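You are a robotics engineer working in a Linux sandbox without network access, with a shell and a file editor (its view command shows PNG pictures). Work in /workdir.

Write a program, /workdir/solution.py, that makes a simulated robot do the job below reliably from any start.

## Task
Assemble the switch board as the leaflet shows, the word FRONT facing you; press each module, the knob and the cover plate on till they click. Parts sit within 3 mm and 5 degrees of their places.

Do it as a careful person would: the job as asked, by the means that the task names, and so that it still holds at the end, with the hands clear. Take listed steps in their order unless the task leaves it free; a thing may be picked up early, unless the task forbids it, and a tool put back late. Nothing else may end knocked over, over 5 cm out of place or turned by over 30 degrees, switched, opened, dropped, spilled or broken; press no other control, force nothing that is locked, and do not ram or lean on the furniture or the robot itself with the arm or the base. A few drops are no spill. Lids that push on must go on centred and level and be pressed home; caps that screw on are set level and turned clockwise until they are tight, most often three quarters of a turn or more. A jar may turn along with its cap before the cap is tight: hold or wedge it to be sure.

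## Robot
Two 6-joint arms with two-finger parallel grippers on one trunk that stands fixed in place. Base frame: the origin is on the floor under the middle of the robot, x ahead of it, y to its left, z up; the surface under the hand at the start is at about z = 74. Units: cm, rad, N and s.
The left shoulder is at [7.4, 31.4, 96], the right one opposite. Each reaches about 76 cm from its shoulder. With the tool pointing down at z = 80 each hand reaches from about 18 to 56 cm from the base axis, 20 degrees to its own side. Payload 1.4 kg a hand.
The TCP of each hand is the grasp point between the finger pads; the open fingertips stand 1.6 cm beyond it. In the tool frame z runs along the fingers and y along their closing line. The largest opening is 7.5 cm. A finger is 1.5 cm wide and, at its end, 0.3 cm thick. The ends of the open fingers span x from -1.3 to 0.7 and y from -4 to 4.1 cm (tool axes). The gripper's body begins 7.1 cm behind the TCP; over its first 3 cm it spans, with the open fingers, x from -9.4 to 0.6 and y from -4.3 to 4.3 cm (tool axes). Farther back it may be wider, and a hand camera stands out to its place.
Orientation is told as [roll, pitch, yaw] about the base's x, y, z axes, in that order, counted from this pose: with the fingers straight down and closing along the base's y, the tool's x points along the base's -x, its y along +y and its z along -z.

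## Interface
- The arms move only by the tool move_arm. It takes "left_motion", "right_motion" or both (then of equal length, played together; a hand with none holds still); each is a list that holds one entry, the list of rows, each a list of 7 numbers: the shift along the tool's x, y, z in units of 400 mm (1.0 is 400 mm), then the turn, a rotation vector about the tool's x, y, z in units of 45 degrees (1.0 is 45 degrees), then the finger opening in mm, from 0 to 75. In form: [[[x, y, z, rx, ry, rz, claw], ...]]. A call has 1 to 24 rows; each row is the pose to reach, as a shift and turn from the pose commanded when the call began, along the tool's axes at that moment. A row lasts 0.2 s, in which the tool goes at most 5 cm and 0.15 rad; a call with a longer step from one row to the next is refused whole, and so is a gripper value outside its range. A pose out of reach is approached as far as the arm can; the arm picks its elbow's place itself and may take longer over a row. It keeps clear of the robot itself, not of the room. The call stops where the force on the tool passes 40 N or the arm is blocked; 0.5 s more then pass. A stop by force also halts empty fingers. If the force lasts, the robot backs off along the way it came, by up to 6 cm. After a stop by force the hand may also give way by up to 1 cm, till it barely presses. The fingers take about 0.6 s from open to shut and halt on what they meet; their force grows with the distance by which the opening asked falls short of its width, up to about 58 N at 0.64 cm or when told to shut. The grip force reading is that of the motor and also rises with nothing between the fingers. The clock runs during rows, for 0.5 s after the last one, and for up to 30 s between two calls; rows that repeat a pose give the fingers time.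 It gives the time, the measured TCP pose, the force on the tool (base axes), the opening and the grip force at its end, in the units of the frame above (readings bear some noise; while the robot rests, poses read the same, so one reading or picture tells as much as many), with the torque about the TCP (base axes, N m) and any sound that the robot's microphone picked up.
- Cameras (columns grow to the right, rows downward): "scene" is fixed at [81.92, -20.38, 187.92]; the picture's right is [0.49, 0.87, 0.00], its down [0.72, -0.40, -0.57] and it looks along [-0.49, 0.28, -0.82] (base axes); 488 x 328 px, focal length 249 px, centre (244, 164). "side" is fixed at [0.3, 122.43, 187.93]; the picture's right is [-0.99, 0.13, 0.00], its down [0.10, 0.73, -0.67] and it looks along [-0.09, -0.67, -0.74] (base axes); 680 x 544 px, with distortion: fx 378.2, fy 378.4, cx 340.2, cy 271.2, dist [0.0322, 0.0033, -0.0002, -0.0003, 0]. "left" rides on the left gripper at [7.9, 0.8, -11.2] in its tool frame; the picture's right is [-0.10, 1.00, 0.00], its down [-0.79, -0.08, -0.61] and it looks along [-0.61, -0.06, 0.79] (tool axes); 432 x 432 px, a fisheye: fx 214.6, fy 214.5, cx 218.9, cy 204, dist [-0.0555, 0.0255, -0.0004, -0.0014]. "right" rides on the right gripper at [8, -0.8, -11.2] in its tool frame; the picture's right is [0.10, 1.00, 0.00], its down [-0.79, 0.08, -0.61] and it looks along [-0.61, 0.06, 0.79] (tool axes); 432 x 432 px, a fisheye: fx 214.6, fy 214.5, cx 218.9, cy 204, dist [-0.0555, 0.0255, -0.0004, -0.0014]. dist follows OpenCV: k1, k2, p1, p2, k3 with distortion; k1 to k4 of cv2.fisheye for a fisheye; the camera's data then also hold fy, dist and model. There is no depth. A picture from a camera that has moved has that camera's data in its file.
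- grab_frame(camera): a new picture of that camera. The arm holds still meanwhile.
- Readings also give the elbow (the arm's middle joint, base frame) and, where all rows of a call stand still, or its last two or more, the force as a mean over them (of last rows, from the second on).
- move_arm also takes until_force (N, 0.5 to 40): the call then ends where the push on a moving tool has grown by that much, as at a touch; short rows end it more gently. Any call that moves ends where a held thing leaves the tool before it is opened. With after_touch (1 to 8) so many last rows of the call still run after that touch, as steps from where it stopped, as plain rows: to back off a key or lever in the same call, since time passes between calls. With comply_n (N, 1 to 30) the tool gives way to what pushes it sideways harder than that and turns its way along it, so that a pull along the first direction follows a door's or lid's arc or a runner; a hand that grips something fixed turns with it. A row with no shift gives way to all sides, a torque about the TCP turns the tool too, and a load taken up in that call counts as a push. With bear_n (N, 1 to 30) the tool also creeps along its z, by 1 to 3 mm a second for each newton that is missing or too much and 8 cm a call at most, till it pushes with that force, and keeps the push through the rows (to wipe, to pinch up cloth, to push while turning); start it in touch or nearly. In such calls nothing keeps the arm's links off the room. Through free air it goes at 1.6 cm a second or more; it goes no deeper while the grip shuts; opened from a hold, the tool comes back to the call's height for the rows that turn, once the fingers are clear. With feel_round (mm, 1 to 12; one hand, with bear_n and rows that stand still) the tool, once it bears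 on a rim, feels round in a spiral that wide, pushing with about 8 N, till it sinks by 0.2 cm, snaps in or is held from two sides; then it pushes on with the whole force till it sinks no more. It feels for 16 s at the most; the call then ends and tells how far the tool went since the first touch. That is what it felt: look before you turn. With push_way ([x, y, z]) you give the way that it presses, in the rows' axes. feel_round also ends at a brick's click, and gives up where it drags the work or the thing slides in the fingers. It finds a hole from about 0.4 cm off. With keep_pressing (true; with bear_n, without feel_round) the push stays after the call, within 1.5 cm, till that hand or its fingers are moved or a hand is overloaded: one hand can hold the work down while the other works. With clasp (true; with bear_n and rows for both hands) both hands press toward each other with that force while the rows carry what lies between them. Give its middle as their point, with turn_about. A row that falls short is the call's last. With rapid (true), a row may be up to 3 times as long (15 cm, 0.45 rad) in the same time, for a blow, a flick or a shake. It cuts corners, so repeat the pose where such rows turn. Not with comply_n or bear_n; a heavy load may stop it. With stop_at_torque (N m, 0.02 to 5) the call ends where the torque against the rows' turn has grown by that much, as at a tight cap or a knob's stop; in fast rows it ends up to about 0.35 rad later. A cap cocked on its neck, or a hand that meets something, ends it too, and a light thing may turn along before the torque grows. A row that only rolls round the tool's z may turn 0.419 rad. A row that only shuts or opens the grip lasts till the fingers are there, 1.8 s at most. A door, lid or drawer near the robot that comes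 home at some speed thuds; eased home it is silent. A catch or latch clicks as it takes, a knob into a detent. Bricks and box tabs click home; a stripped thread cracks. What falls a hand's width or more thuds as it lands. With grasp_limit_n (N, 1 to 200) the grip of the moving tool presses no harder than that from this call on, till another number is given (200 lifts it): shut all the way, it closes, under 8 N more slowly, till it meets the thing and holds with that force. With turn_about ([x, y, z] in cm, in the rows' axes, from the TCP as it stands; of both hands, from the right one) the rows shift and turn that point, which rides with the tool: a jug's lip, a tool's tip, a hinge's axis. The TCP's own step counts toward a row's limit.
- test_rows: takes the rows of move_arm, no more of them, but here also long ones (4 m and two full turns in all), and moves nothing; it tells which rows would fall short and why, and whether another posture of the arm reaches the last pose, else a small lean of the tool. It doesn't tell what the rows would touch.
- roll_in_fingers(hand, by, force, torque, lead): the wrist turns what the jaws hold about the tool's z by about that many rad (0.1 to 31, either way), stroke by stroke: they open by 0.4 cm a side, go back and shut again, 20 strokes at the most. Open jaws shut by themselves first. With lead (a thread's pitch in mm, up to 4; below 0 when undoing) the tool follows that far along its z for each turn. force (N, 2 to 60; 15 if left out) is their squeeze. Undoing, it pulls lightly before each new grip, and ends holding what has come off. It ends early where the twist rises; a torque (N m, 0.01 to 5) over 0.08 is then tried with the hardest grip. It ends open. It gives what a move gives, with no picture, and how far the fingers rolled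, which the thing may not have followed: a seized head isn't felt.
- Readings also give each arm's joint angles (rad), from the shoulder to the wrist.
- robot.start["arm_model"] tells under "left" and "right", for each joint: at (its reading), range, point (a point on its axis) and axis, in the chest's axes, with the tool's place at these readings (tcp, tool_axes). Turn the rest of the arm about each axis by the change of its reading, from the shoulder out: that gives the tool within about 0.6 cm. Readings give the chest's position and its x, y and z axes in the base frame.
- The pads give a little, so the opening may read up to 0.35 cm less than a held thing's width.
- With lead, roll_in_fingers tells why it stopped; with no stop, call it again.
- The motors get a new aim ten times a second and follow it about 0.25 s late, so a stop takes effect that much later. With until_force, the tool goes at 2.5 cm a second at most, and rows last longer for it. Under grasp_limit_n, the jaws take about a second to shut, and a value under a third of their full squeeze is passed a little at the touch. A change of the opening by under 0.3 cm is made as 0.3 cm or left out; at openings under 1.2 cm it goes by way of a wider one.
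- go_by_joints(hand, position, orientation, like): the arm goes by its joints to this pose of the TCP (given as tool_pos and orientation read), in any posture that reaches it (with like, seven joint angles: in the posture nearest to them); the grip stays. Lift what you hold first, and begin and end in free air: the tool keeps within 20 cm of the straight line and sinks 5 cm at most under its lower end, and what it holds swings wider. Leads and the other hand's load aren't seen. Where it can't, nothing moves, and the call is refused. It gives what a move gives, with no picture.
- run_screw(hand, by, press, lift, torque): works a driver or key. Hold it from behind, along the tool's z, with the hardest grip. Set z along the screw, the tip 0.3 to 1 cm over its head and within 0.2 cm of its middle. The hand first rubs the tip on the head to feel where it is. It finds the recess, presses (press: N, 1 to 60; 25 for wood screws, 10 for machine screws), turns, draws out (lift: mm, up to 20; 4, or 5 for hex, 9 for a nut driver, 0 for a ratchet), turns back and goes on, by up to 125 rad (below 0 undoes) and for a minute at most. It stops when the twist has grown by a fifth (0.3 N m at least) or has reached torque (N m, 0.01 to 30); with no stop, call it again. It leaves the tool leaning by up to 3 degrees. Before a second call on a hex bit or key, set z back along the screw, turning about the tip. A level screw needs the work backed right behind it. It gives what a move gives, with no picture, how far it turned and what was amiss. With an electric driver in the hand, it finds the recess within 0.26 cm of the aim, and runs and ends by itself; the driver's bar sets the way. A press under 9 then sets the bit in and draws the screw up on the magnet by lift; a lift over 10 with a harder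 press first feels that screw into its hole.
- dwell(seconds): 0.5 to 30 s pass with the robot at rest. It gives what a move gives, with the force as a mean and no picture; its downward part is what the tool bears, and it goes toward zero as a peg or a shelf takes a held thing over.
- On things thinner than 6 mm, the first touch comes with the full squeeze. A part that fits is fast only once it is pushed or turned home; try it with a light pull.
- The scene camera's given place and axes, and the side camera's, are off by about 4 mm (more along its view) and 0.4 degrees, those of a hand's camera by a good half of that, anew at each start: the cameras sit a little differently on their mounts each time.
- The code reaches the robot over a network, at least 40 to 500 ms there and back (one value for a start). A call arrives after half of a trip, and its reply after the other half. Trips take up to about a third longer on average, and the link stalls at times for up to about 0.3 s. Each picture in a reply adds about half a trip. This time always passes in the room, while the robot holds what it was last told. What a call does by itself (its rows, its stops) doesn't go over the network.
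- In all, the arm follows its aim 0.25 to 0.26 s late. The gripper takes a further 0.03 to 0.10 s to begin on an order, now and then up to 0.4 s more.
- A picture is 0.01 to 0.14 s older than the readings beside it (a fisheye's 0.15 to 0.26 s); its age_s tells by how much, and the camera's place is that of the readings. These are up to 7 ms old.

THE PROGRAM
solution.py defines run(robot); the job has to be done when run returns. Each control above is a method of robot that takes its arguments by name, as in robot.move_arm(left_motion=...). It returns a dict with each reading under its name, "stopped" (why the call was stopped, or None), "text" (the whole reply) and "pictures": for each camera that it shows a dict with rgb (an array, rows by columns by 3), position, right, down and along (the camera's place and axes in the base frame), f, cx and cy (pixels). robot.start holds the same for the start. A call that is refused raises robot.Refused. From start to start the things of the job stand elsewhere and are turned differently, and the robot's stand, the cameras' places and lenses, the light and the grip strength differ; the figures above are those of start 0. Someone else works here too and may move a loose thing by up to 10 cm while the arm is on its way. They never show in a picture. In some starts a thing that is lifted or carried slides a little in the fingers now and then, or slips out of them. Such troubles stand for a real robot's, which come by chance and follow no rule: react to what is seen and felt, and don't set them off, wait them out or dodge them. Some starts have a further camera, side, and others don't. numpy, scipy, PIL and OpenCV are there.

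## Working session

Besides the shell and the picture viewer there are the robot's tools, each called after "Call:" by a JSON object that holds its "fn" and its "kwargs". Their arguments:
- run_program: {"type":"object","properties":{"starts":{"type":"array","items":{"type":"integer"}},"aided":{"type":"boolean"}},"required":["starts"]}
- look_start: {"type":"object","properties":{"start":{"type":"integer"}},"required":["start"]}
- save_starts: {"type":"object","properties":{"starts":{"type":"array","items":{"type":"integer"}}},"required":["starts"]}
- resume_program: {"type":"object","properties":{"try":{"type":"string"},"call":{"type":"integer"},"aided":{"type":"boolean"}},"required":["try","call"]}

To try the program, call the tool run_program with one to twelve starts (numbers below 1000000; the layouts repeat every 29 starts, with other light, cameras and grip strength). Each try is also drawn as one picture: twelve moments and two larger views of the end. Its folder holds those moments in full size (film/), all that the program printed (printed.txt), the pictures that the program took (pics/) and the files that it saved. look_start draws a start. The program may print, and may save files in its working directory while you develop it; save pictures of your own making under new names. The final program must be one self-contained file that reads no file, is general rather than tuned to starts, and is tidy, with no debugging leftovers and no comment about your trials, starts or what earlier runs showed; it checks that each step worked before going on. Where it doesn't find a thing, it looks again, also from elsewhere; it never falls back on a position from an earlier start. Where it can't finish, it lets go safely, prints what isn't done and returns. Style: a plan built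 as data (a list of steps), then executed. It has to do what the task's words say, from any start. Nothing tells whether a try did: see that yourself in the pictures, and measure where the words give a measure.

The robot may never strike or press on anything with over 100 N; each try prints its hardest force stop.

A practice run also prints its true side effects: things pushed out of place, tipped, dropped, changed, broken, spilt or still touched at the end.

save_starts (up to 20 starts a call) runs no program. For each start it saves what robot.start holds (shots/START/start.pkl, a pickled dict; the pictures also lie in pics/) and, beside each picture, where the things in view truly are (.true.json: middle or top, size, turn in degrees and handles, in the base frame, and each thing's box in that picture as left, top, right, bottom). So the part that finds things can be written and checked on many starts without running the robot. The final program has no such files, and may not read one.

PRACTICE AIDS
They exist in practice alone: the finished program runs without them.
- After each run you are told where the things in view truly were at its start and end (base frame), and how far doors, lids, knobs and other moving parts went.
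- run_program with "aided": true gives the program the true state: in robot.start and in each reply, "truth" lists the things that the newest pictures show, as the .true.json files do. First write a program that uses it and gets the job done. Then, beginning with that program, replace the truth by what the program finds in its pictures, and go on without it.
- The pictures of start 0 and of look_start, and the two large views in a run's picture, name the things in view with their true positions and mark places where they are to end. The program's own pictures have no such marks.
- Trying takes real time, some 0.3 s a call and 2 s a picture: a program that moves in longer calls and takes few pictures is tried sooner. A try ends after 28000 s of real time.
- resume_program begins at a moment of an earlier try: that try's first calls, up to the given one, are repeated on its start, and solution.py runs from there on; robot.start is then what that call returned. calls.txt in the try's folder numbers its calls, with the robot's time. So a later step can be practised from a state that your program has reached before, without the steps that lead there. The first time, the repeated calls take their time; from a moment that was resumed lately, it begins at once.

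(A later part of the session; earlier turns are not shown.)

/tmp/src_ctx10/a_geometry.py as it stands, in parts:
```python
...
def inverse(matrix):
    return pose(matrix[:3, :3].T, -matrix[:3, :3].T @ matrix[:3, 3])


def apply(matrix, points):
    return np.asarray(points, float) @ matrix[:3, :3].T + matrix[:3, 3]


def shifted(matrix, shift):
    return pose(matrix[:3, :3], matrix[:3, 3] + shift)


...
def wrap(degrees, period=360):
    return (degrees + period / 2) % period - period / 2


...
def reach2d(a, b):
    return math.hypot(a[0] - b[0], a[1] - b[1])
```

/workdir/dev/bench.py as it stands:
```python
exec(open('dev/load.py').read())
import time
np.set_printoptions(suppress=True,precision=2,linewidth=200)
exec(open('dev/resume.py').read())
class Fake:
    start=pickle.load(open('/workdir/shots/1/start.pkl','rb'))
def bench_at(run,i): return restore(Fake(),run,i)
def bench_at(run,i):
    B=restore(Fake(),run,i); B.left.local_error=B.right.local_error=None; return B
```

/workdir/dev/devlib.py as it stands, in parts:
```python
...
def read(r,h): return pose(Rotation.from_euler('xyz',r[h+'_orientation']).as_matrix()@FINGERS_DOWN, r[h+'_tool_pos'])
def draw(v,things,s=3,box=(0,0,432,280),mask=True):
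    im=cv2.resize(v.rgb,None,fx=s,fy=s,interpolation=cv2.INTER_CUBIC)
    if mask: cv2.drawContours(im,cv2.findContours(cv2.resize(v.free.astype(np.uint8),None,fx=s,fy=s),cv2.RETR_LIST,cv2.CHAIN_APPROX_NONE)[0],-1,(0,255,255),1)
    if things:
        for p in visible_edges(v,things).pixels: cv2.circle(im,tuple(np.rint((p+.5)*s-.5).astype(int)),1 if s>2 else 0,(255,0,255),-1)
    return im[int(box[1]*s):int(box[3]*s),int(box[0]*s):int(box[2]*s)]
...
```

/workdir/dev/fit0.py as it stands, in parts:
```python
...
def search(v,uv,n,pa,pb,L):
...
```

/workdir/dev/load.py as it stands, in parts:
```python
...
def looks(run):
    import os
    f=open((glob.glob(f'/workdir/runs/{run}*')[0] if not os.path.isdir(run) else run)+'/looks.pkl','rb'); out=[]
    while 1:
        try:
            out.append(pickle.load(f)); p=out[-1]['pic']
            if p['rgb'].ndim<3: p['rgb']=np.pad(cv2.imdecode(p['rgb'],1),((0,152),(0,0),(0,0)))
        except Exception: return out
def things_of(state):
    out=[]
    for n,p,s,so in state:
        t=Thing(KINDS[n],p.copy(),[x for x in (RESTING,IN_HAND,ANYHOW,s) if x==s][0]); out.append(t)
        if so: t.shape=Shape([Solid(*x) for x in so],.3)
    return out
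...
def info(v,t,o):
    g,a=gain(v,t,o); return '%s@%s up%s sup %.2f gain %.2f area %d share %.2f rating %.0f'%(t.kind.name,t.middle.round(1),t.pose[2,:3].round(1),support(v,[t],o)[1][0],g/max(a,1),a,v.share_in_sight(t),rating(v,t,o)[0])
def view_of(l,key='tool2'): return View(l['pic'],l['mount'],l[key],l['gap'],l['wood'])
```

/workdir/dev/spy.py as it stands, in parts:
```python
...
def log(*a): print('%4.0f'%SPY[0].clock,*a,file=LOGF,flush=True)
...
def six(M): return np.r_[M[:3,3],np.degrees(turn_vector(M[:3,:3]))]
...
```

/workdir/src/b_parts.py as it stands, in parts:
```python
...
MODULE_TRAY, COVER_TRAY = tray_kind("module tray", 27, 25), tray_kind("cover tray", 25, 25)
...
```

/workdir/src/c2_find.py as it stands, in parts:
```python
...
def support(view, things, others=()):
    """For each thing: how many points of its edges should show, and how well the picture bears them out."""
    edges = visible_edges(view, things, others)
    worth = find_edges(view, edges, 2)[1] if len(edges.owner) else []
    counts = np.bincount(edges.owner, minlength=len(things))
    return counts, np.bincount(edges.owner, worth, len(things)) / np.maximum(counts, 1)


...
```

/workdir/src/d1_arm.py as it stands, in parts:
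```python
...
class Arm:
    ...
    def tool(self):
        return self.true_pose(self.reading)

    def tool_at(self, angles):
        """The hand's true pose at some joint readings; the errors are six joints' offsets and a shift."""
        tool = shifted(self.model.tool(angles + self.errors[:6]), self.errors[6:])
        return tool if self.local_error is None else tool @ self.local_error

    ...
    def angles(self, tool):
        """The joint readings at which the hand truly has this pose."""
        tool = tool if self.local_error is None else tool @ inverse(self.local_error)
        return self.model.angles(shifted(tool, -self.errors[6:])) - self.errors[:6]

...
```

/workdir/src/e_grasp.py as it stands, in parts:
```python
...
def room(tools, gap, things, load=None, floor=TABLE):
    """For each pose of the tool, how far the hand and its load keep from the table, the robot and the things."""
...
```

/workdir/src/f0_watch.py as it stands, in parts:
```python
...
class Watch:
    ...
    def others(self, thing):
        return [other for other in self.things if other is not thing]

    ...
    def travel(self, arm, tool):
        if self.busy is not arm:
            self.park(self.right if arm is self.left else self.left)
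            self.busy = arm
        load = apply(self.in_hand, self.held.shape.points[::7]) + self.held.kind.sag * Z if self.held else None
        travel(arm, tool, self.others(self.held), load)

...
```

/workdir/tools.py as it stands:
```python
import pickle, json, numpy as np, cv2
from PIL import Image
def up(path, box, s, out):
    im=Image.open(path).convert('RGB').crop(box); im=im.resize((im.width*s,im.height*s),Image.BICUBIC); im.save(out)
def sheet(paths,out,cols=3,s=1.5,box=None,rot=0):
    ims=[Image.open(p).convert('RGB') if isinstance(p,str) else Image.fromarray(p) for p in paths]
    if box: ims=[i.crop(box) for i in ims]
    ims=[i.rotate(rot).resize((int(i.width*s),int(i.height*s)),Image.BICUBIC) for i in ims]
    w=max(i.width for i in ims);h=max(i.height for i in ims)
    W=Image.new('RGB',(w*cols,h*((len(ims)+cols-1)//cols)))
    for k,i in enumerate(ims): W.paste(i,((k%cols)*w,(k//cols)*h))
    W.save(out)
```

```bash
cd /workdir; cat dev/resume.py; cat > /tmp/t.py <<'E'
exec(open('dev/bench.py').read())
Fake.start=pickle.load(open('/workdir/shots/1/start.pkl','rb'))
B=bench_at('062_start351',224)
Ls=looks('062_start351'); l=Ls[224]
arm=B.right
print(B.held, B.in_hand)
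print(arm.model.angles(l['reading']), arm.model.limits.T, arm.model.angles(Ls[225]['reading']))
arm.aim=arm.model.tool(arm.angles(shifted(l['tool2'],2.4*Z)))
def send(path,give=4): 
    for a in path: print(six(arm.tool_at(a)).round(1), a.round(2), room([arm.tool_at(a)],0,B.others(B.held),apply(B.in_hand,B.held.shape.points[::7])).round(1))
arm.send=send; B.busy=arm; arm.opening=0; arm.aim_is_sure=True
B.travel(arm,shifted(Ls[225]['tool2'],0.3*Z))
E
python3 /tmp/t.py
```

```text
def restore(robot,run_name,index):
    """Bench as it was after look #index of an earlier run."""
    import glob,copy
    f=open(glob.glob(f'/workdir/runs/{run_name}*')[0]+'/looks.pkl','rb'); Ls=[]
    while len(Ls)<=index: Ls.append(pickle.load(f))
    now=robot.start; robot.start=pickle.load(open('/workdir/shots/1/start.pkl','rb'))
    B=Bench(robot,[s.kind for s in PLAN]); robot.start=now
    K={k.name:k for k in [*PARTS,*TRAYS,FRAME,COVER]}
    for arm in (B.left,B.right):
        l=([l for l in Ls if l['side']==arm.side] or [None])[-1]
        if l is None: arm.reply=now; arm.aim=arm.reading; continue
        arm.reply=now; arm.aim=arm.reading; arm.given_mount=l.get('given',l['mount']); arm.asides=[(arm.given_mount-l['mount'])[1,3]]; arm.woods=[l['wood']]; arm.errors=l['errors']; arm.errors_spread=l['spread']; arm.opening=arm.gap if arm.gap<7.2 else 7.5
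    l=Ls[-1]; B.busy=getattr(B,l['side'])
    B.busy.local_error=None; B.busy.local_error=inverse(B.busy.tool)@l['tool2']
    for n,p,s,so in l['after']:
        t=Thing(K[n],p.copy(),[x for x in (RESTING,IN_HAND,ANYHOW,s) if x==s][0]); B.things.append(t)
        if so: t.shape=B.board_shape=Shape([Solid(*x) for x in so],.35)
        if t.slack is IN_HAND: B.held=t; B.in_hand=inverse(l['tool2'])@p; B.busy.opening=0
    B.expected=Counter({K[n]:c for n,c in l['expected'].items()})
    return B
<__main__.Thing object at 0x7f6a0458ed70> [[ 0.77 -0.   -0.64  0.44]
 [ 0.    1.   -0.    0.05]
 [ 0.64  0.    0.77  0.62]
 [ 0.    0.    0.    1.  ]]
[0.52 1.36 0.55 0.51 1.97 0.47] [[-2.58 -1.54  0.5  -1.54  0.03 -2.06]
 [ 3.02  2.06  3.05  1.54  3.11  2.06]] [1.24 1.27 0.73 0.41 2.09 0.59]
[ 64.5  -1.4  81.5   1.1 132.9  -3.2] [0.53 1.32 0.53 0.57 1.98 0.47] [4.7]
[ 64.2  -1.1  81.6   0.7 132.8  -3.1] [0.53 1.3  0.57 0.55 1.98 0.47] [4.8]
[ 63.7  -0.5  81.7   0.1 132.7  -2.8] [0.54 1.28 0.62 0.53 1.98 0.47] [4.9]
[ 63.    0.1  81.9  -0.7 132.7  -2.4] [0.56 1.24 0.68 0.5  1.98 0.47] [5.1]
[ 61.7   1.3  82.1  -2.1 132.5  -1.7] [0.59 1.2  0.77 0.46 1.98 0.48] [5.3]
[ 60.    3.   82.4  -4.  132.2  -0.8] [0.62 1.14 0.86 0.42 1.99 0.48] [5.6]
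[ 57.9   5.   82.7  -6.4 131.9   0.3] [0.67 1.1  0.94 0.38 2.   0.49] [5.9]
[ 55.7   7.2  82.7  -9.  131.4   1.6] [0.72 1.07 1.01 0.35 2.01 0.5 ] [5.9]
[ 53.3   9.5  82.6 -11.6 130.9   2.9] [0.78 1.04 1.05 0.32 2.02 0.51] [5.8]
[ 50.9  11.8  82.5 -14.3 130.4   4.3] [0.84 1.03 1.09 0.3  2.03 0.52] [5.7]
[ 48.4  14.2  82.4 -17.1 129.8   5.7] [0.89 1.03 1.1  0.29 2.04 0.53] [5.6]
[ 46.   16.6  82.3 -19.8 129.2   7.2] [0.95 1.03 1.09 0.29 2.05 0.54] [5.5]
[ 43.6  18.9  82.2 -22.3 128.5   8.6] [1.01 1.05 1.07 0.3  2.06 0.55] [5.5]
[ 41.4  21.1  82.2 -24.8 127.8  10. ] [1.06 1.07 1.03 0.31 2.07 0.56] [5.4]
[ 39.3  23.1  82.  -27.1 127.2  11.2] [1.11 1.1  0.99 0.33 2.08 0.57] [3.3]
[ 37.4  24.9  81.6 -29.1 126.6  12.4] [1.15 1.14 0.93 0.35 2.09 0.57] [4.8]
[ 35.8  26.5  81.2 -30.8 126.   13.4] [1.18 1.18 0.87 0.37 2.09 0.58] [3.8]
[ 34.5  27.8  80.8 -32.2 125.6  14.2] [1.21 1.21 0.81 0.38 2.1  0.58] [2.6]
[ 33.6  28.7  80.6 -33.2 125.2  14.8] [1.23 1.25 0.76 0.4  2.1  0.58] [1.8]
[ 33.   29.2  80.4 -33.8 125.   15.1] [1.24 1.26 0.73 0.42 2.1  0.58] [1.3]
[ 32.8  29.4  80.4 -34.  125.   15.3] [1.24 1.27 0.71 0.42 2.1  0.58] [1.1]
[ 32.8  29.4  80.4 -34.  125.   15.3] [1.24 1.27 0.71 0.42 2.1  0.58] [1.1]
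[ 32.8  29.4  80.4 -34.  125.   15.3] [1.24 1.27 0.71 0.42 2.1  0.58] [1.1]
```

```bash
cd /workdir; cat > dev/gapstat.py <<'E'
import glob,re,sys,collections,numpy as np
D=collections.defaultdict(list)
for f in sorted(glob.glob('/workdir/runs/0[4-9]*/log.txt')):
    last=None
    for l in open(f):
        m=re.search(r'pick\? (.*?) \[.*up \[(.*?)\] (\w+) tilt (\S+) w (\S+) open',l)
        if m: last=m
        m=re.match(r' *(\d+) +(True|False) (\[?[\d.]+)',l)
        if m and last and m[2]=='True':
            k=last[1]; k='mod1' if k in('white switch','red switch','pilot light','blank') else k
            D[k,round(float(last[5]),2)].append((float(m[3])+0.085-float(last[5]),f.split('/')[3],m[1]))
for k,v in sorted(D.items()):
    a=np.array([x[0] for x in v]); print(k,len(a),np.percentile(a,[0,1,5,50,95,99,100]).round(2),[(round(x[0],2),x[1],x[2]) for x in v if x[0]>0.11][:6])
E
python3 dev/gapstat.py | cut -c1-330
```

```text
('cover', 2.53) 3 [-0.   -0.   -0.    0.01  0.03  0.03  0.04] []
('cover', 2.96) 78 [0.   0.02 0.04 0.06 0.06 0.06 0.06] []
('fan regulator', 4.44) 55 [-0.03 -0.03 -0.02 -0.01  0.01  0.03  0.04] []
('fan regulator', 4.5) 86 [-0.04 -0.03 -0.01 -0.    0.01  0.01  0.01] []
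('frame', 1.69) 77 [0.05 0.05 0.05 0.06 0.07 0.08 0.08] []
('frame', 1.9) 9 [0.05 0.05 0.05 0.06 0.07 0.07 0.07] []
('frame', 4.5) 6 [-0.01 -0.01 -0.01 -0.01  0.01  0.01  0.01] []
('knob', 2.7) 154 [-0.22 -0.13 -0.07 -0.04 -0.02 -0.01  0.21] [(0.21, '062_start351', '1363')]
('mod1', 2.19) 36 [-0.04 -0.03 -0.02 -0.    0.    0.    0.  ] []
('mod1', 3.35) 115 [-0.08 -0.08 -0.08  0.11  0.15  0.19  0.21] [(0.13, '042_start222', '291'), (0.13, '042_start222', '605'), (0.13, '042_start223', '299'), (0.15, '042_start226', '615'), (0.15, '042_start227', '160'), (0.15, '042_start228', '166')]
('mod1', 4.5) 1037 [-0.04 -0.03 -0.03 -0.    0.01  0.04  0.12] [(0.12, '042_start226', '848')]
('outlet', 4.44) 58 [-0.03 -0.03 -0.03 -0.01  0.    0.01  0.01] []
('outlet', 4.5) 82 [-0.03 -0.02 -0.01 -0.    0.01  0.01  0.01] []
```

```bash
cd /workdir; python3 dev/show.py 062_start351 200,201,202,215,216,217 2.0; cat > /tmp/t.py <<'E'
exec(open('dev/bench.py').read())
Ls=looks('062_start351')
for i in (199,200,201,214,215,216):
    l=Ls[i]; s={n:p for n,p,_,_ in l['after']}; T=l['tool2']
    print(i,'knob',s['knob'][:3,3],'tip',apply(T,(0,0,1.6)),'knob top in tool',apply(inverse(T),apply(s['knob'],(0,0,1.7))),T[:3,1],T[:3,2], 'tray',s['module tray'][:3,3])
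E
python3 /tmp/t.py; grep -n "def finger_sections" -A16 src/c0_view.py
```

```text
199 knob [61.57  0.51 74.37] tip [61.07  0.07 80.55] knob top in tool [2.81 0.66 5.09] [0.72 0.7  0.  ] [ 0.44 -0.45 -0.77] tray [53.83 10.95 74.  ]
200 knob [61.51  0.52 74.4 ] tip [61.55  0.05 79.48] knob top in tool [2.46 0.29 3.95] [0.71 0.7  0.  ] [ 0.46 -0.46 -0.76] tray [53.95 10.85 74.  ]
201 knob [61.48  0.51 74.4 ] tip [61.45  0.64 75.89] knob top in tool [-0.21 -0.08  1.51] [0.71 0.71 0.  ] [ 0.46 -0.45 -0.77] tray [53.96 10.92 74.  ]
214 knob [62.41 -0.55 74.4 ] tip [62.15 -0.98 80.74] knob top in tool [3.56 0.33 4.59] [-0.25  0.97  0.  ] [ 0.79  0.2  -0.58] tray [53.6  10.39 74.  ]
215 knob [62.36 -0.47 74.4 ] tip [62.37 -0.97 79.36] knob top in tool [2.6  0.5  3.57] [-0.25  0.97 -0.01] [ 0.79  0.2  -0.57] tray [53.79 10.46 74.  ]
216 knob [62.36 -0.47 74.4 ] tip [62.42 -0.43 75.89] knob top in tool [-0.13 -0.02  1.42] [-0.26  0.97  0.01] [ 0.79  0.22 -0.58] tray [53.72 10.64 74.  ]
30:def finger_sections(gap, side):
31-    """The corners of a finger's cross-sections, from its tip to its root."""
32-    return np.array([[(x, side * (gap / 2 + y), z) for x in (back, FINGER_FRONT) for y in (0, thickness)]
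33-                     for back, z, thickness in FINGER])
34-
35-
36-def sample(image, pixels):
37-    pixels = pixels.astype(np.float32)
38-    return cv2.remap(image, pixels[..., 0], pixels[..., 1], cv2.INTER_LINEAR)
39-
40-
41-def tones(rgb):
42-    """Redness, blueness and brightness, all logarithmic."""
43-    levels = np.log(rgb + np.float32(6))
44-    return np.dstack([levels[..., 0] - levels[..., 1], levels[..., 2] - levels[..., 1], levels.mean(2)])
45-
46-
```

View /workdir/v/a.png

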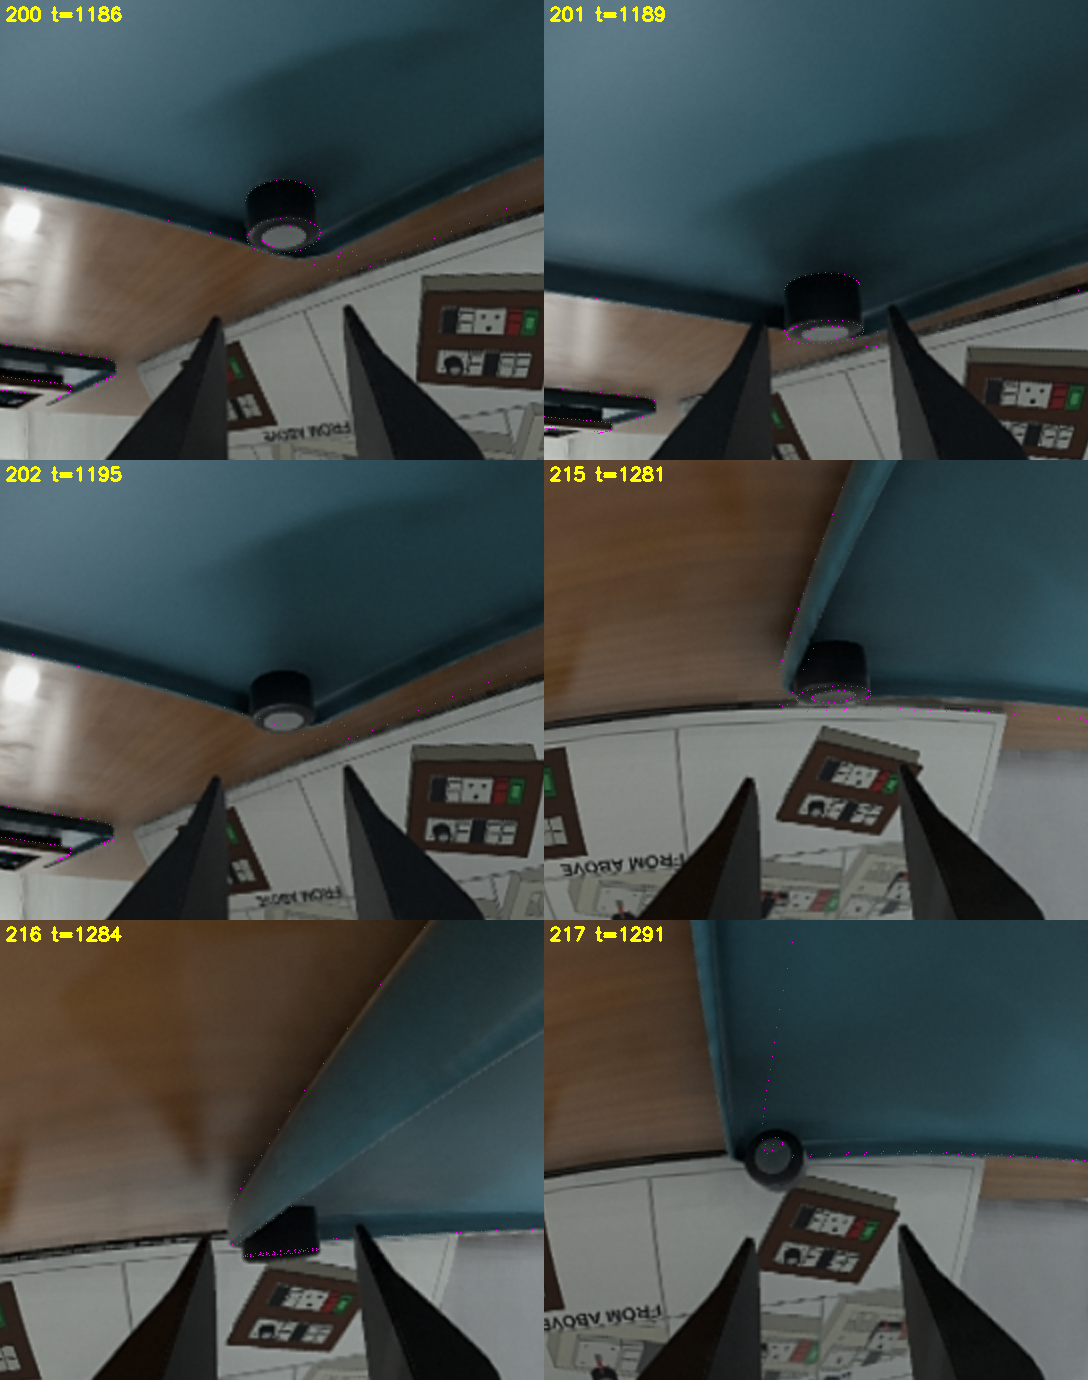

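```bash
cd /workdir; cat src/c2_find.py src/c1_fit.py
```

```text
# ---------------------------------------------------------------- finding things

Search = namedtuple("Search", "kinds paints height cell span step")
SEARCHES = [Search(TRAYS, [TEAL], 0.6, 0.5, 8, 4), Search([FRAME], [CREAM], FRAME_TOP, 0.35, 6, 5),
            Search([COVER], [BROWN], COVER_TOP, 0.35, 6, 4),
            Search(PARTS, [WHITE, RED, GREEN, BLACK, DARK], 1.6, 0.17, 2.4, 15)]
LEAST_SUPPORT = {**dict.fromkeys(PARTS, 0.38), **dict.fromkeys(TRAYS, 0.11), BLANK: 0.24, KNOB: 0.24, COVER: 0.3, FRAME: 0.44}
SEARCH_FOR = {kind: search for search in SEARCHES for kind in search.kinds}
WORK_AREA = np.array([(18, -58), (72, 56)])
HAND_KNOWN = np.eye(6) * 1e-10
WIDE_FIT, CLOSE_FIT = (14, 10, 6, 4, 3, 2.5), (6, 4, 3, 2.5)


def support(view, things, others=()):
    """For each thing: how many points of its edges should show, and how well the picture bears them out."""
    edges = visible_edges(view, things, others)
    worth = find_edges(view, edges, 2)[1] if len(edges.owner) else []
    counts = np.bincount(edges.owner, minlength=len(things))
    return counts, np.bincount(edges.owner, worth, len(things)) / np.maximum(counts, 1)


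def gain(view, thing, others):
    """How much better a thing explains the pixels that it covers than what would be there without it; and their count."""
    outline_pixels = view.pixels(apply(thing.pose, thing.shape.points))
    low, high = np.clip([outline_pixels.min(0) - 1, outline_pixels.max(0) + 2], 0, len(view.free)).astype(int)
    stride = 1 + int((high - low).max() / 70)
    pixels = np.mgrid[low[0]:high[0]:stride, low[1]:high[1]:stride].reshape(2, -1).T
    gains, behind = view.gains(pixels, others)
    distance, _, paint, _ = view.cast([thing], view.rays(pixels))
    shown = np.flatnonzero((distance < behind) & view.shows(pixels))
    return gains[shown, paint[shown]].sum() * stride ** 2, len(shown) * stride ** 2


def rating(view, thing, others):
    """How well a thing fits the picture, and whether that is good enough to believe in it."""
    (total, area), (_, (supported,)) = gain(view, thing, others), support(view, [thing], others)
    usual = any(rest[2] @ thing.pose[2, :3] > 0.9 for rest in thing.kind.rests[:thing.kind.usual_rests])
    believable = total > 0.6 * area and supported > LEAST_SUPPORT[thing.kind] + (0.07 if usual else 0.12)
    return max(total, 0) * (supported + 0.1) * (1 if usual else 0.75), believable


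def tenable(view, thing, others, share=0.55):
    """Whether a picture fits a known thing well enough to go on believing in it."""
    (total, area), (_, (supported,)) = gain(view, thing, others), support(view, [thing], others)
    return (total >= 0.6 * area or thing.kind is COVER) and supported >= share * LEAST_SUPPORT[thing.kind]


def bases_under(spot, things):
    """The trays and the frame, as far as they lie under a spot, each under its kind."""
    return {thing.kind: thing for thing in things if thing.kind in (FRAME, *TRAYS) and thing.slack is not IN_HAND and
            np.less(np.abs(apply(inverse(thing.pose), (*spot[:2], thing.pose[2, 3]))[:2]), thing.shape.bounds[1, :2]).all()}


def floor_under(spot, kind, others):
    """The height of what a thing would rest on at a spot."""
    bases = bases_under(spot, others) if kind in FITTED else {}
    if FRAME in bases:
        shape, local = bases[FRAME].shape, apply(inverse(bases[FRAME].pose), (*spot[:2], TABLE))
        near = np.maximum(shape.low - local, local - shape.high)[:, :2].max(1) < 0.3 * kind.shape.radius
        return TABLE + shape.high[near & ~shape.round, 2].max()
    return TABLE + max((TRAY_FLOOR if base is MODULE_TRAY else RAILS for base in bases), default=0)


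def slack_at(thing, others):
    """A thing lies flat, unless it has come to lie on the board."""
    return ANYHOW if thing.kind in FITTED and FRAME in bases_under(thing.middle, others) else RESTING


def ways_of_lying(kind):
    """The rests that differ in look, and for each the turn after which the outline repeats."""
    period = 90 if kind in SQUARE_MODULES else 360 // kind.symmetry
    return [(rest, period if abs(rest[2, 2]) > 0.9 else 360) for rest in kind.rests if rest[2, :2].sum() < 0.1]


def guesses(view, search, models, others, spot):
    """Slide each model over the picture round a spot, in all its ways of lying; the best fits come first."""
    floor = floor_under(spot, models[0].kind, others)
    inner = int(1.25 * max(model.shape.radius for model in models) / search.cell) + 3
    slide = int(search.span / search.cell)
    steps = search.cell * np.arange(-inner - slide, inner + slide + 1)
    grid = np.stack(np.meshgrid(spot[0] + steps, spot[1] + steps, floor + search.height), -1)[:, :, 0]
    gains, distance = view.gains(view.pixels(grid).reshape(-1, 2), others)
    hidden = distance.reshape(grid.shape[:2]) < np.linalg.norm(grid - view.camera[:3, 3], axis=2) - 1.5
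    gains = np.ascontiguousarray(gains.T.reshape(-1, *hidden.shape) * ~hidden)
    rays = unit(apply(inverse(view.camera), grid[slide:-slide, slide:-slide].reshape(-1, 3)))
    found = []
    for model in models:
        for rest, period in ways_of_lying(model.kind):
            for yaw in range(0, period, search.step):
                guess = model.at(resting(model.kind, about(Z, yaw) @ rest, spot, floor))
                _, who, paint, _ = (column.reshape(2 * inner + 1, -1) for column in view.cast([guess], rays))
                totals = sum(cv2.matchTemplate(gains[one], np.float32((paint == one) & (who == 0)), cv2.TM_CCORR)
                             for one in np.unique(paint[who == 0]))
                _, total, _, place = cv2.minMaxLoc(totals)
                guess.pose = shifted(guess.pose, search.cell * (np.r_[place, slide] - slide))
                found.append((total, guess))
    return [guess for _, guess in sorted(found, key=lambda entry: -entry[0])]


def twins(thing):
    """The poses in which a thing looks the same."""
    return spun(thing.pose, 4 if thing.kind is REGULATOR else thing.kind.symmetry)


def alike(a, b):
    """Whether two guesses come to the same thing in much the same pose."""
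    return a.kind is b.kind and any(np.less(apart(twin, b.pose), (1.5, 25)).all() for twin in twins(a))


def mark_contrast(view, thing):
    """How dark the faintest of the marks on a module's face is against its surroundings."""
    marks = (thing.shape.low + thing.shape.high)[2:] * (0.5, 0.5, 0) + HEAD_TOP * Z
    ring = np.array([about(Z, angle) @ X for angle in range(0, 360, 45)])
    inside, around = (sample(view.image, view.pixels(apply(thing.pose, marks[:, None] + radius * ring))).mean(2)
                      for radius in (0.13, 0.7))
    return (1 - inside.min(1) / (1 + np.median(around, axis=1))).min()


def by_its_marks(view, thing):
    """A square module as what its face shows it to be."""
    if thing.kind not in SQUARE_MODULES or thing.pose[2, 2] < 0.9:
        return thing
    variants = [Thing(OUTLET, place) for place in spun(thing.pose, 4)]
    variants.append(max((Thing(REGULATOR, variant.pose) for variant in variants), key=lambda one: one.pose[0, 1]))
    return max(variants, key=lambda variant: mark_contrast(view, variant))


def recognise(view, models, others, spot, tries=8):
    """The thing that most likely lies at a spot, and whether it is believable."""
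    tried, rated = [], []
    for guess in guesses(view, SEARCH_FOR[models[0].kind], models, others, spot):
        if any(alike(guess, other) for other in tried):
            continue
        tried.append(guess.at(guess.pose))
        guess.pose = resting(guess.kind, guess.pose[:3, :3], guess.middle, floor_under(guess.middle, guess.kind, others))
        guess.slack = slack_at(guess, others)
        fit(view, [guess], HAND_KNOWN, CLOSE_FIT, others)
        rated.append((*rating(view, guess, others), guess))
        if len(tried) == tries:
            break
    _, believable, best = max(rated, key=lambda entry: entry[0])
    return by_its_marks(view, best), believable


def outline_matches(view, floor, cell=0.25):
    """The poses of the cover on a floor in which its outline lies best on the picture's edges, the best first."""
    plate, reach = np.zeros((81, 81), np.float32), cell * np.arange(-120, 121)
    for solid in COVER.shape.solids:
        cv2.rectangle(plate, *(np.rint(np.array([solid.low, solid.high])[:, :2] / cell).astype(int) + 40), 1, -1)
    marks = np.subtract(*np.abs(np.gradient(plate)))
    middle, found = view.on_level(view.centre - (0, 70), floor), []
    for yaw in range(0, 180, 3):
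        plane = pose(about(Z, yaw), middle)
        pixels = view.pixels(apply(plane, np.stack(np.meshgrid(reach, reach, COVER_TOP), -1)[:, :, 0]))
        slopes = [np.linalg.norm(slope, axis=2) for slope in np.gradient(np.log(sample(view.image, pixels) + 6), axis=(0, 1))]
        across = (slopes[0] - slopes[1]) / (slopes[0] + slopes[1] + 0.04) * view.shows(pixels)
        _, total, _, place = cv2.minMaxLoc(cv2.matchTemplate(across, marks, cv2.TM_CCORR))
        found.append((total, plane @ pose(None, (*reach[np.add(place, 40)], 0))))
    return [place for _, place in sorted(found, key=lambda entry: -entry[0])]


def by_outline(view, others):
    """The cover, which has nearly the table's colour, found by its outline alone; or None."""
    tries = []
    for floor in TABLE + np.array([0, RAILS, FRAME_TOP + 0.6]):
        for place in outline_matches(view, floor)[:3]:
            guess = Thing(COVER, place, TUMBLED)
            fit(view, [guess], HAND_KNOWN, WIDE_FIT[1:], others)
            (count,), (supported,) = support(view, [guess], others)
            borne = abs(guess.pose[2, 3] - floor_under(guess.middle, COVER, others) - 0.4) < 1.3
            tries.append((math.sqrt(count) * supported * view.overlooks(guess) * (1 if borne else 0.7), guess))
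    merit, best = max(tries, key=lambda entry: entry[0])
    if merit < 5.8:
        return None
    flat = resting(COVER, about(Z, heading(best.pose[:3, 0])), best.middle, floor_under(best.middle, COVER, others))
    lies_flat = np.less(apart(flat, best.pose), (0.6, 4)).all()
    return Thing(COVER, flat, slack_at(best, others)) if lies_flat else Thing(COVER, best.pose, ANYHOW)


def odd_spots(view, search, things):
    """Where the picture has patches of the sought paints that the things don't account for; large ones first."""
    pixels = np.mgrid[0:view.free.shape[1]:2, 0:GRIPPER_ROW:2].T
    gains, distance = (column.reshape(*pixels.shape[:2], -1) for column in view.gains(pixels.reshape(-1, 2), things))
    descent = view.rays(pixels) @ view.camera[2, :3]
    behind = view.camera[2, 3] + np.minimum(distance, 1e3) * descent[..., None]
    places = view.on_level(pixels, np.clip(behind, TABLE, TABLE + FRAME_TOP) + search.height)
    distance = np.linalg.norm(places - view.camera[:3, 3], axis=2)
    odd = (gains[..., search.paints].max(2) > 2) & (distance < SIGHT)
    odd &= (places[..., :2] > WORK_AREA[0]).all(2) & (places[..., :2] < WORK_AREA[1]).all(2)
    odd = cv2.morphologyEx(odd.astype(np.uint8), cv2.MORPH_OPEN, np.ones((3, 3), np.uint8))
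    areas, points = (2 * distance[odd > 0] / view.focus[0]) ** 2, places[odd > 0]
    spots, radius = [], search.kinds[0].shape.radius
    while len(points):
        centres = points[::1 + len(points) // 400]
        near = np.linalg.norm(centres[:, None] - points, axis=2) < 0.75 * radius
        best = near[(near @ areas).argmax()]
        if areas[best].sum() < 0.25 * radius ** 2:
            break
        spots.append(np.average(points[best], 0, areas[best]))
        left = np.linalg.norm(points - spots[-1], axis=1) > radius
        areas, points = areas[left], points[left]
    return spots


def align(view, things, others, hand_spread, wide):
    """Fit the hand and the things to a picture; where that fails from afar, start anew from other poses of the hand.

    Things that the picture doesn't bear out stay as they were and are returned, with the hand's new spread."""
    tool, poses, tries = view.tool, [thing.pose for thing in things], []
    reaches = WIDE_FIT if wide else CLOSE_FIT

    def start_from(change):
        view.tool = nudged(tool, change)
        for thing, place in zip(things, poses):
            thing.pose = view.tool @ inverse(tool) @ place if thing.slack is IN_HAND else place

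    for shift in (0 * X, X, -X, Y, -Y) if wide else (0 * X,):
        change = np.r_[1.6 * shift, 0 * Z]
        start_from(change)
        spread = fit(view, things, hand_spread, reaches, others)
        counts, supports = support(view, things, others)
        weak = np.array([supported < LEAST_SUPPORT[thing.kind] and thing.slack is not IN_HAND
                         for thing, supported in zip(things, supports)])
        if not weak.any() and not tries:
            return [], spread
        tries.append((counts @ supports * (0.7 if tries else 1), change, weak))
        if counts @ weak < 0.4 * counts.sum():
            break
    _, change, weak = max(tries, key=lambda entry: entry[0])
    doubted, trusted = ([thing for thing, bad in zip(things, weak) if bad == which] for which in (True, False))
    start_from(change)
    return doubted, fit(view, trusted, hand_spread, reaches, [*others, *doubted]) if trusted else hand_spread

# ---------------------------------------------------------------- laying the things' edges on a picture

Edges = namedtuple("Edges", "owner points pixels normals before after")


def visible_edges(view, things, others=()):
    """The edge points of things that the picture should show, with the paints on their two sides."""
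    owner = np.concatenate([np.full(len(thing.shape.points), number) for number, thing in enumerate(things)])
    points = np.vstack([thing.shape.points for thing in things])
    poses = [inverse(view.camera) @ thing.pose for thing in things]
    seen = np.vstack([apply(place, thing.shape.points) for place, thing in zip(poses, things)])
    tangents = np.vstack([thing.shape.tangents @ place[:3, :3].T for place, thing in zip(poses, things)])
    pixels = view.project(seen)
    keep = view.shows(pixels) & (np.linalg.norm(seen, axis=1) < SIGHT)
    owner, points, seen, tangents, pixels = (column[keep] for column in (owner, points, seen, tangents, pixels))
    normals = unit(view.project(seen + 0.01 * tangents) - pixels)[:, ::-1] * (1, -1)
    rays = np.vstack([unit(seen), view.rays(pixels - 1.3 * normals), view.rays(pixels + 1.3 * normals)])
    distance, who, paint, face = (column.reshape(3, -1) for column in view.cast([*things, *others], rays))
    crease = (face[1] != face[2]) & (paint[1] <= DARK)
    keep = (distance[0] > np.linalg.norm(seen, axis=1) - 0.06) & ((paint[1] != paint[2]) | crease)
    keep &= (who[1] == owner) | (who[2] == owner)
    return Edges(*(column[keep] for column in (owner, points, pixels, normals, paint[1], paint[2])))


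def find_edges(view, edges, reach):
    """Across each edge, the offset of the likeliest step in the picture, and how well it fits the paints."""
    offsets = np.arange(-reach - 0.5, reach + 0.51, 0.5)
    line = edges.pixels[:, None] + edges.normals[:, None] * offsets[:, None]
    across, along = edges.normals[:, None], (edges.normals[:, ::-1] * (1, -1))[:, None]
    near, far = (sum(sample(view.image, line + side * across + shift * along) for shift in (-1.2, 0, 1.2)) / 3
                 for side in (-1, 1))
    contrast = np.linalg.norm(far - near, axis=2)
    worth = contrast / (contrast + 3 + 0.05 * (near + far).mean(2)) * np.exp(-0.5 * (offsets / reach) ** 2)
    for side, paint in ((-1, edges.before), (1, edges.after)):
        odds = [view.odds[(*view.indices(line + side * step * across), paint[:, None])] for step in (2, 3.2)]
        worth *= (0.1 + np.maximum(odds[0], 0.8 * odds[1])) ** 0.7
    worth = (worth * view.free[view.indices(line)])[:, 1:-1]
    worth *= (contrast[:, 1:-1] >= contrast[:, :-2]) & (contrast[:, 1:-1] > contrast[:, 2:])
    best, index = worth.argmax(1), np.arange(len(line))
    left, peak, right = (contrast[index, best + step] for step in range(3))
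    between = np.clip(0.5 * (left - right) / np.minimum(left - 2 * peak + right, -1e-6), -1, 1)
    return offsets[best + 1] + 0.5 * between, worth[index, best]


def fit(view, things, hand_spread, reaches, others=()):
    """Move the hand and the things till the edges match; returns how unsure the hand's pose is then."""
    expected_tool, expected = view.tool, [thing.pose for thing in things]
    size = 6 * (len(things) + 1)
    for reach in reaches:
        edges = visible_edges(view, things, others)
        if not len(edges.owner):
            return hand_spread
        offsets, worth = find_edges(view, edges, reach)
        targets, scale = edges.pixels + edges.normals * offsets[:, None], max(0.6, reach / 4)
        for _ in range(2):
            poses, to_camera = np.array([thing.pose for thing in things])[edges.owner], inverse(view.camera)
            points = np.einsum("nij,nj->ni", poses[:, :3, :3], edges.points) + poses[:, :3, 3]
            seen = view.project(apply(to_camera, points) + np.vstack([0 * X, 1e-3 * to_camera[:3, :3].T])[:, None])
            slope = ((seen[1:] - seen[0]) * edges.normals).sum(2).T * 1e3
            miss = ((targets - seen[0]) * edges.normals).sum(1)
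            weight = 0.5 * worth / (1 + (miss / scale) ** 2) ** 2 / scale ** 2
            loose = np.array([thing.slack is not IN_HAND for thing in things])[edges.owner]
            rows = np.zeros((len(miss), len(things) + 1, 6))
            rows[:, 0] = -np.c_[slope, np.cross(points - view.tool[:3, 3], slope)] * loose[:, None]
            rows[np.arange(len(miss)), edges.owner + 1] = np.c_[slope, np.cross(points - poses[:, :3, 3], slope)]
            rows = rows.reshape(-1, size)
            priors = block_diag(np.linalg.inv(hand_spread), *(stiffness(thing, view, reach) for thing in things))
            drift = np.concatenate([difference(view.tool, expected_tool),
                                    *(difference(thing.pose, place) for thing, place in zip(things, expected))])
            normal = rows.T @ (rows * weight[:, None]) + priors
            step = np.linalg.solve(normal, rows.T @ (weight * miss) - priors @ drift).reshape(-1, 6)
            moved = nudged(view.tool, step[0])
            carried, view.tool = moved @ inverse(view.tool), moved
            for number, thing in enumerate(things):
                thing.pose = nudged(thing.pose, step[number + 1])
                if thing.slack is IN_HAND:
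                    thing.pose, expected[number] = carried @ thing.pose, carried @ expected[number]
    return np.linalg.inv(normal)[:6, :6]


def stiffness(thing, view, reach):
    """How firmly a thing keeps its pose; in the wide first rounds the scene moves as one."""
    if thing.slack is IN_HAND:
        at_pads = np.kron(np.eye(2), view.tool[:3, :3].T)
        at_pads[:3, 3:] = np.cross(apply(view.tool, PADS) - thing.pose[:3, 3], view.tool[:3, :3].T)
        return at_pads.T / np.square(thing.slack) @ at_pads
    together = thing.slack is RESTING and reach > 8
    return np.diag(1 / np.square(np.minimum(thing.slack, (0.06, 0.06, 1, 1, 1, 0.015)) if together else thing.slack))
```

```bash
cd /workdir; cat > dev/trayflip.py <<'E'
exec(open('dev/load.py').read())
import os
for d in sorted(glob.glob('/workdir/runs/'+sys.argv[1]+'*')):
    if not os.path.exists(d+'/looks.pkl'): continue
    f=open(d+'/looks.pkl','rb'); i=0; out=[]
    while 1:
        try: l=pickle.load(f)
        except Exception: break
        a={n:p for n,p,_,_ in l['before']}; b={n:p for n,p,_,_ in l['after']}
        for k in('module tray','cover tray'):
            if k in a and k in b:
                dy=wrap(six(b[k])[5]-six(a[k])[5],180 if k[0]=='m' else 90); dd=reach2d(a[k][:3,3],b[k][:3,3])
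                if abs(dy)>8 or dd>1.5: out.append('%d:%s %.1f %.0f'%(i,k[0],dd,dy))
        i+=1
    print(d[-12:],out)
E
python3 dev/trayflip.py '06[012]'
```

```text
060_start327 []
060_start333 []
061_start334 []
061_start335 ['144:m 3.5 -10']
061_start336 []
061_start337 ['18:m 6.0 -90', '19:m 7.3 -0', '156:m 1.4 -89']
061_start338 []
061_start339 []
061_start340 []
061_start341 []
061_start342 []
061_start343 []
061_start344 []
061_start362 []
062_start334 []
062_start345 []
062_start346 []
062_start347 []
062_start348 []
062_start349 []
062_start350 []
062_start351 ['155:m 0.8 85', '176:m 1.9 -0', '219:m 1.4 -90', '227:m 10.9 90', '241:m 3.5 -84']
062_start352 []
062_start353 []
062_start354 ['20:m 9.4 53', '21:m 9.1 -52']
062_start355 []
```

```bash
cd /workdir; cat > /tmp/t.py <<'E'
exec(open('dev/load.py').read())
np.set_printoptions(suppress=True,precision=2,linewidth=200)
ims=[]
for run,idx in (('061_start335',[144]),('061_start337',[18,19,156]),('062_start351',[155,176,219,227,241]),('062_start354',[20,21])):
    Ls=looks(run)
    for i in idx:
        l=Ls[i]; v=view_of(l); A=things_of(l['before']); Bf=things_of(l['after'])
        a=[t for t in A if t.kind is MODULE_TRAY][0]; b=[t for t in Bf if t.kind is MODULE_TRAY][0]; o=[t for t in Bf if t is not b]
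        print(run,i,l['side'],'\n   ',info(v,a,o),support(v,[a],o)[0],'\n   ',info(v,b,o),support(v,[b],o)[0])
        im=draw(v,[a,b],0.9,(0,0,432,270),False).copy(); cv2.putText(im,f"{run[-3:]} {i}",(5,20),0,.6,(255,255,0),2); ims.append(im)
sheet(ims,'v/a.png',4,1)
E
python3 /tmp/t.py
```

```text
061_start335 144 left 
    module tray@[57.9 21.7 74.6] up[0. 0. 1.] sup 0.07 gain 2.95 area 40350 share 0.58 rating 20436 [93] 
    module tray@[60.8 19.7 74.7] up[-0.  0.  1.] sup 0.35 gain 3.40 area 38608 share 0.64 rating 58739 [101]
061_start337 18 left 
    module tray@[53.3 21.7 74.7] up[-0. -0.  1.] sup 0.00 gain 2.41 area 396 share 0.27 rating 95 [0] 
    module tray@[47.3 21.7 74.7] up[ 0. -0.  1.] sup 0.47 gain 3.39 area 261 share 0.45 rating 507 [2]
061_start337 19 left 
    module tray@[47.3 21.7 74.7] up[ 0. -0.  1.] sup 0.02 gain -1.83 area 2898 share 0.30 rating 0 [10] 
    module tray@[54.4 20.3 74.7] up[-0.  0.  1.] sup 0.60 gain 2.97 area 792 share 0.23 rating 1659 [8]
061_start337 156 left 
    module tray@[51.4 21.2 74.7] up[-0.  0.  1.] sup 0.04 gain 2.05 area 19792 share 0.41 rating 5755 [43] 
    module tray@[52.8 21.6 74.7] up[ 0. -0.  1.] sup 0.64 gain 3.42 area 16928 share 0.41 rating 43112 [45]
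062_start351 155 left 
    module tray@[52.5 11.4 74.6] up[0. 0. 1.] sup 0.00 gain 3.53 area 1395 share 0.25 rating 493 [0] 
    module tray@[53.  12.  74.7] up[-0.  0.  1.] sup 0.85 gain 3.45 area 1449 share 0.25 rating 4759 [1]
062_start351 176 left 
    module tray@[53.6 12.4 74.7] up[ 0. -0.  1.] sup 0.08 gain 3.53 area 6399 share 0.30 rating 4089 [17] 
    module tray@[54.5 10.8 74.7] up[ 0. -0.  1.] sup 0.85 gain 3.51 area 7290 share 0.32 rating 24395 [32]
062_start351 219 right 
    module tray@[54.3 10.7 74.7] up[ 0. -0.  1.] sup 0.09 gain 2.72 area 9405 share 0.38 rating 4731 [51] 
    module tray@[55.6 10.2 74.7] up[-0.  0.  1.] sup 0.67 gain 3.39 area 9162 share 0.41 rating 23973 [51]
062_start351 227 left 
    module tray@[55.3 10.5 74.7] up[-0.  0.  1.] sup 0.03 gain 1.94 area 9351 share 0.38 rating 2319 [36] 
    module tray@[47.2 17.9 74.7] up[ 0. -0.  1.] sup 0.55 gain 3.45 area 15616 share 0.53 rating 35128 [93]
062_start351 241 left 
    module tray@[45.4 18.4 74.7] up[0. 0. 1.] sup 0.05 gain 2.78 area 12976 share 0.39 rating 5277 [56] 
    module tray@[48.3 20.5 74.7] up[ 0. -0.  1.] sup 0.48 gain 3.46 area 16362 share 0.51 rating 33073 [93]
062_start354 20 left 
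    module tray@[53.3 16.8 74.7] up[-0. -0.  1.] sup 0.00 gain 2.82 area 117 share 0.27 rating 33 [0] 
    module tray@[45.4 11.8 74.7] up[-0.  0.  1.] sup 0.37 gain 2.83 area 126 share 0.47 rating 167 [11]
062_start354 21 left 
    module tray@[45.4 11.8 74.7] up[-0.  0.  1.] sup 0.08 gain -1.51 area 4096 share 0.51 rating 0 [33] 
    module tray@[53.2 16.5 74.7] up[ 0. -0.  1.] sup 0.72 gain 3.21 area 999 share 0.30 rating 2636 [12]
```

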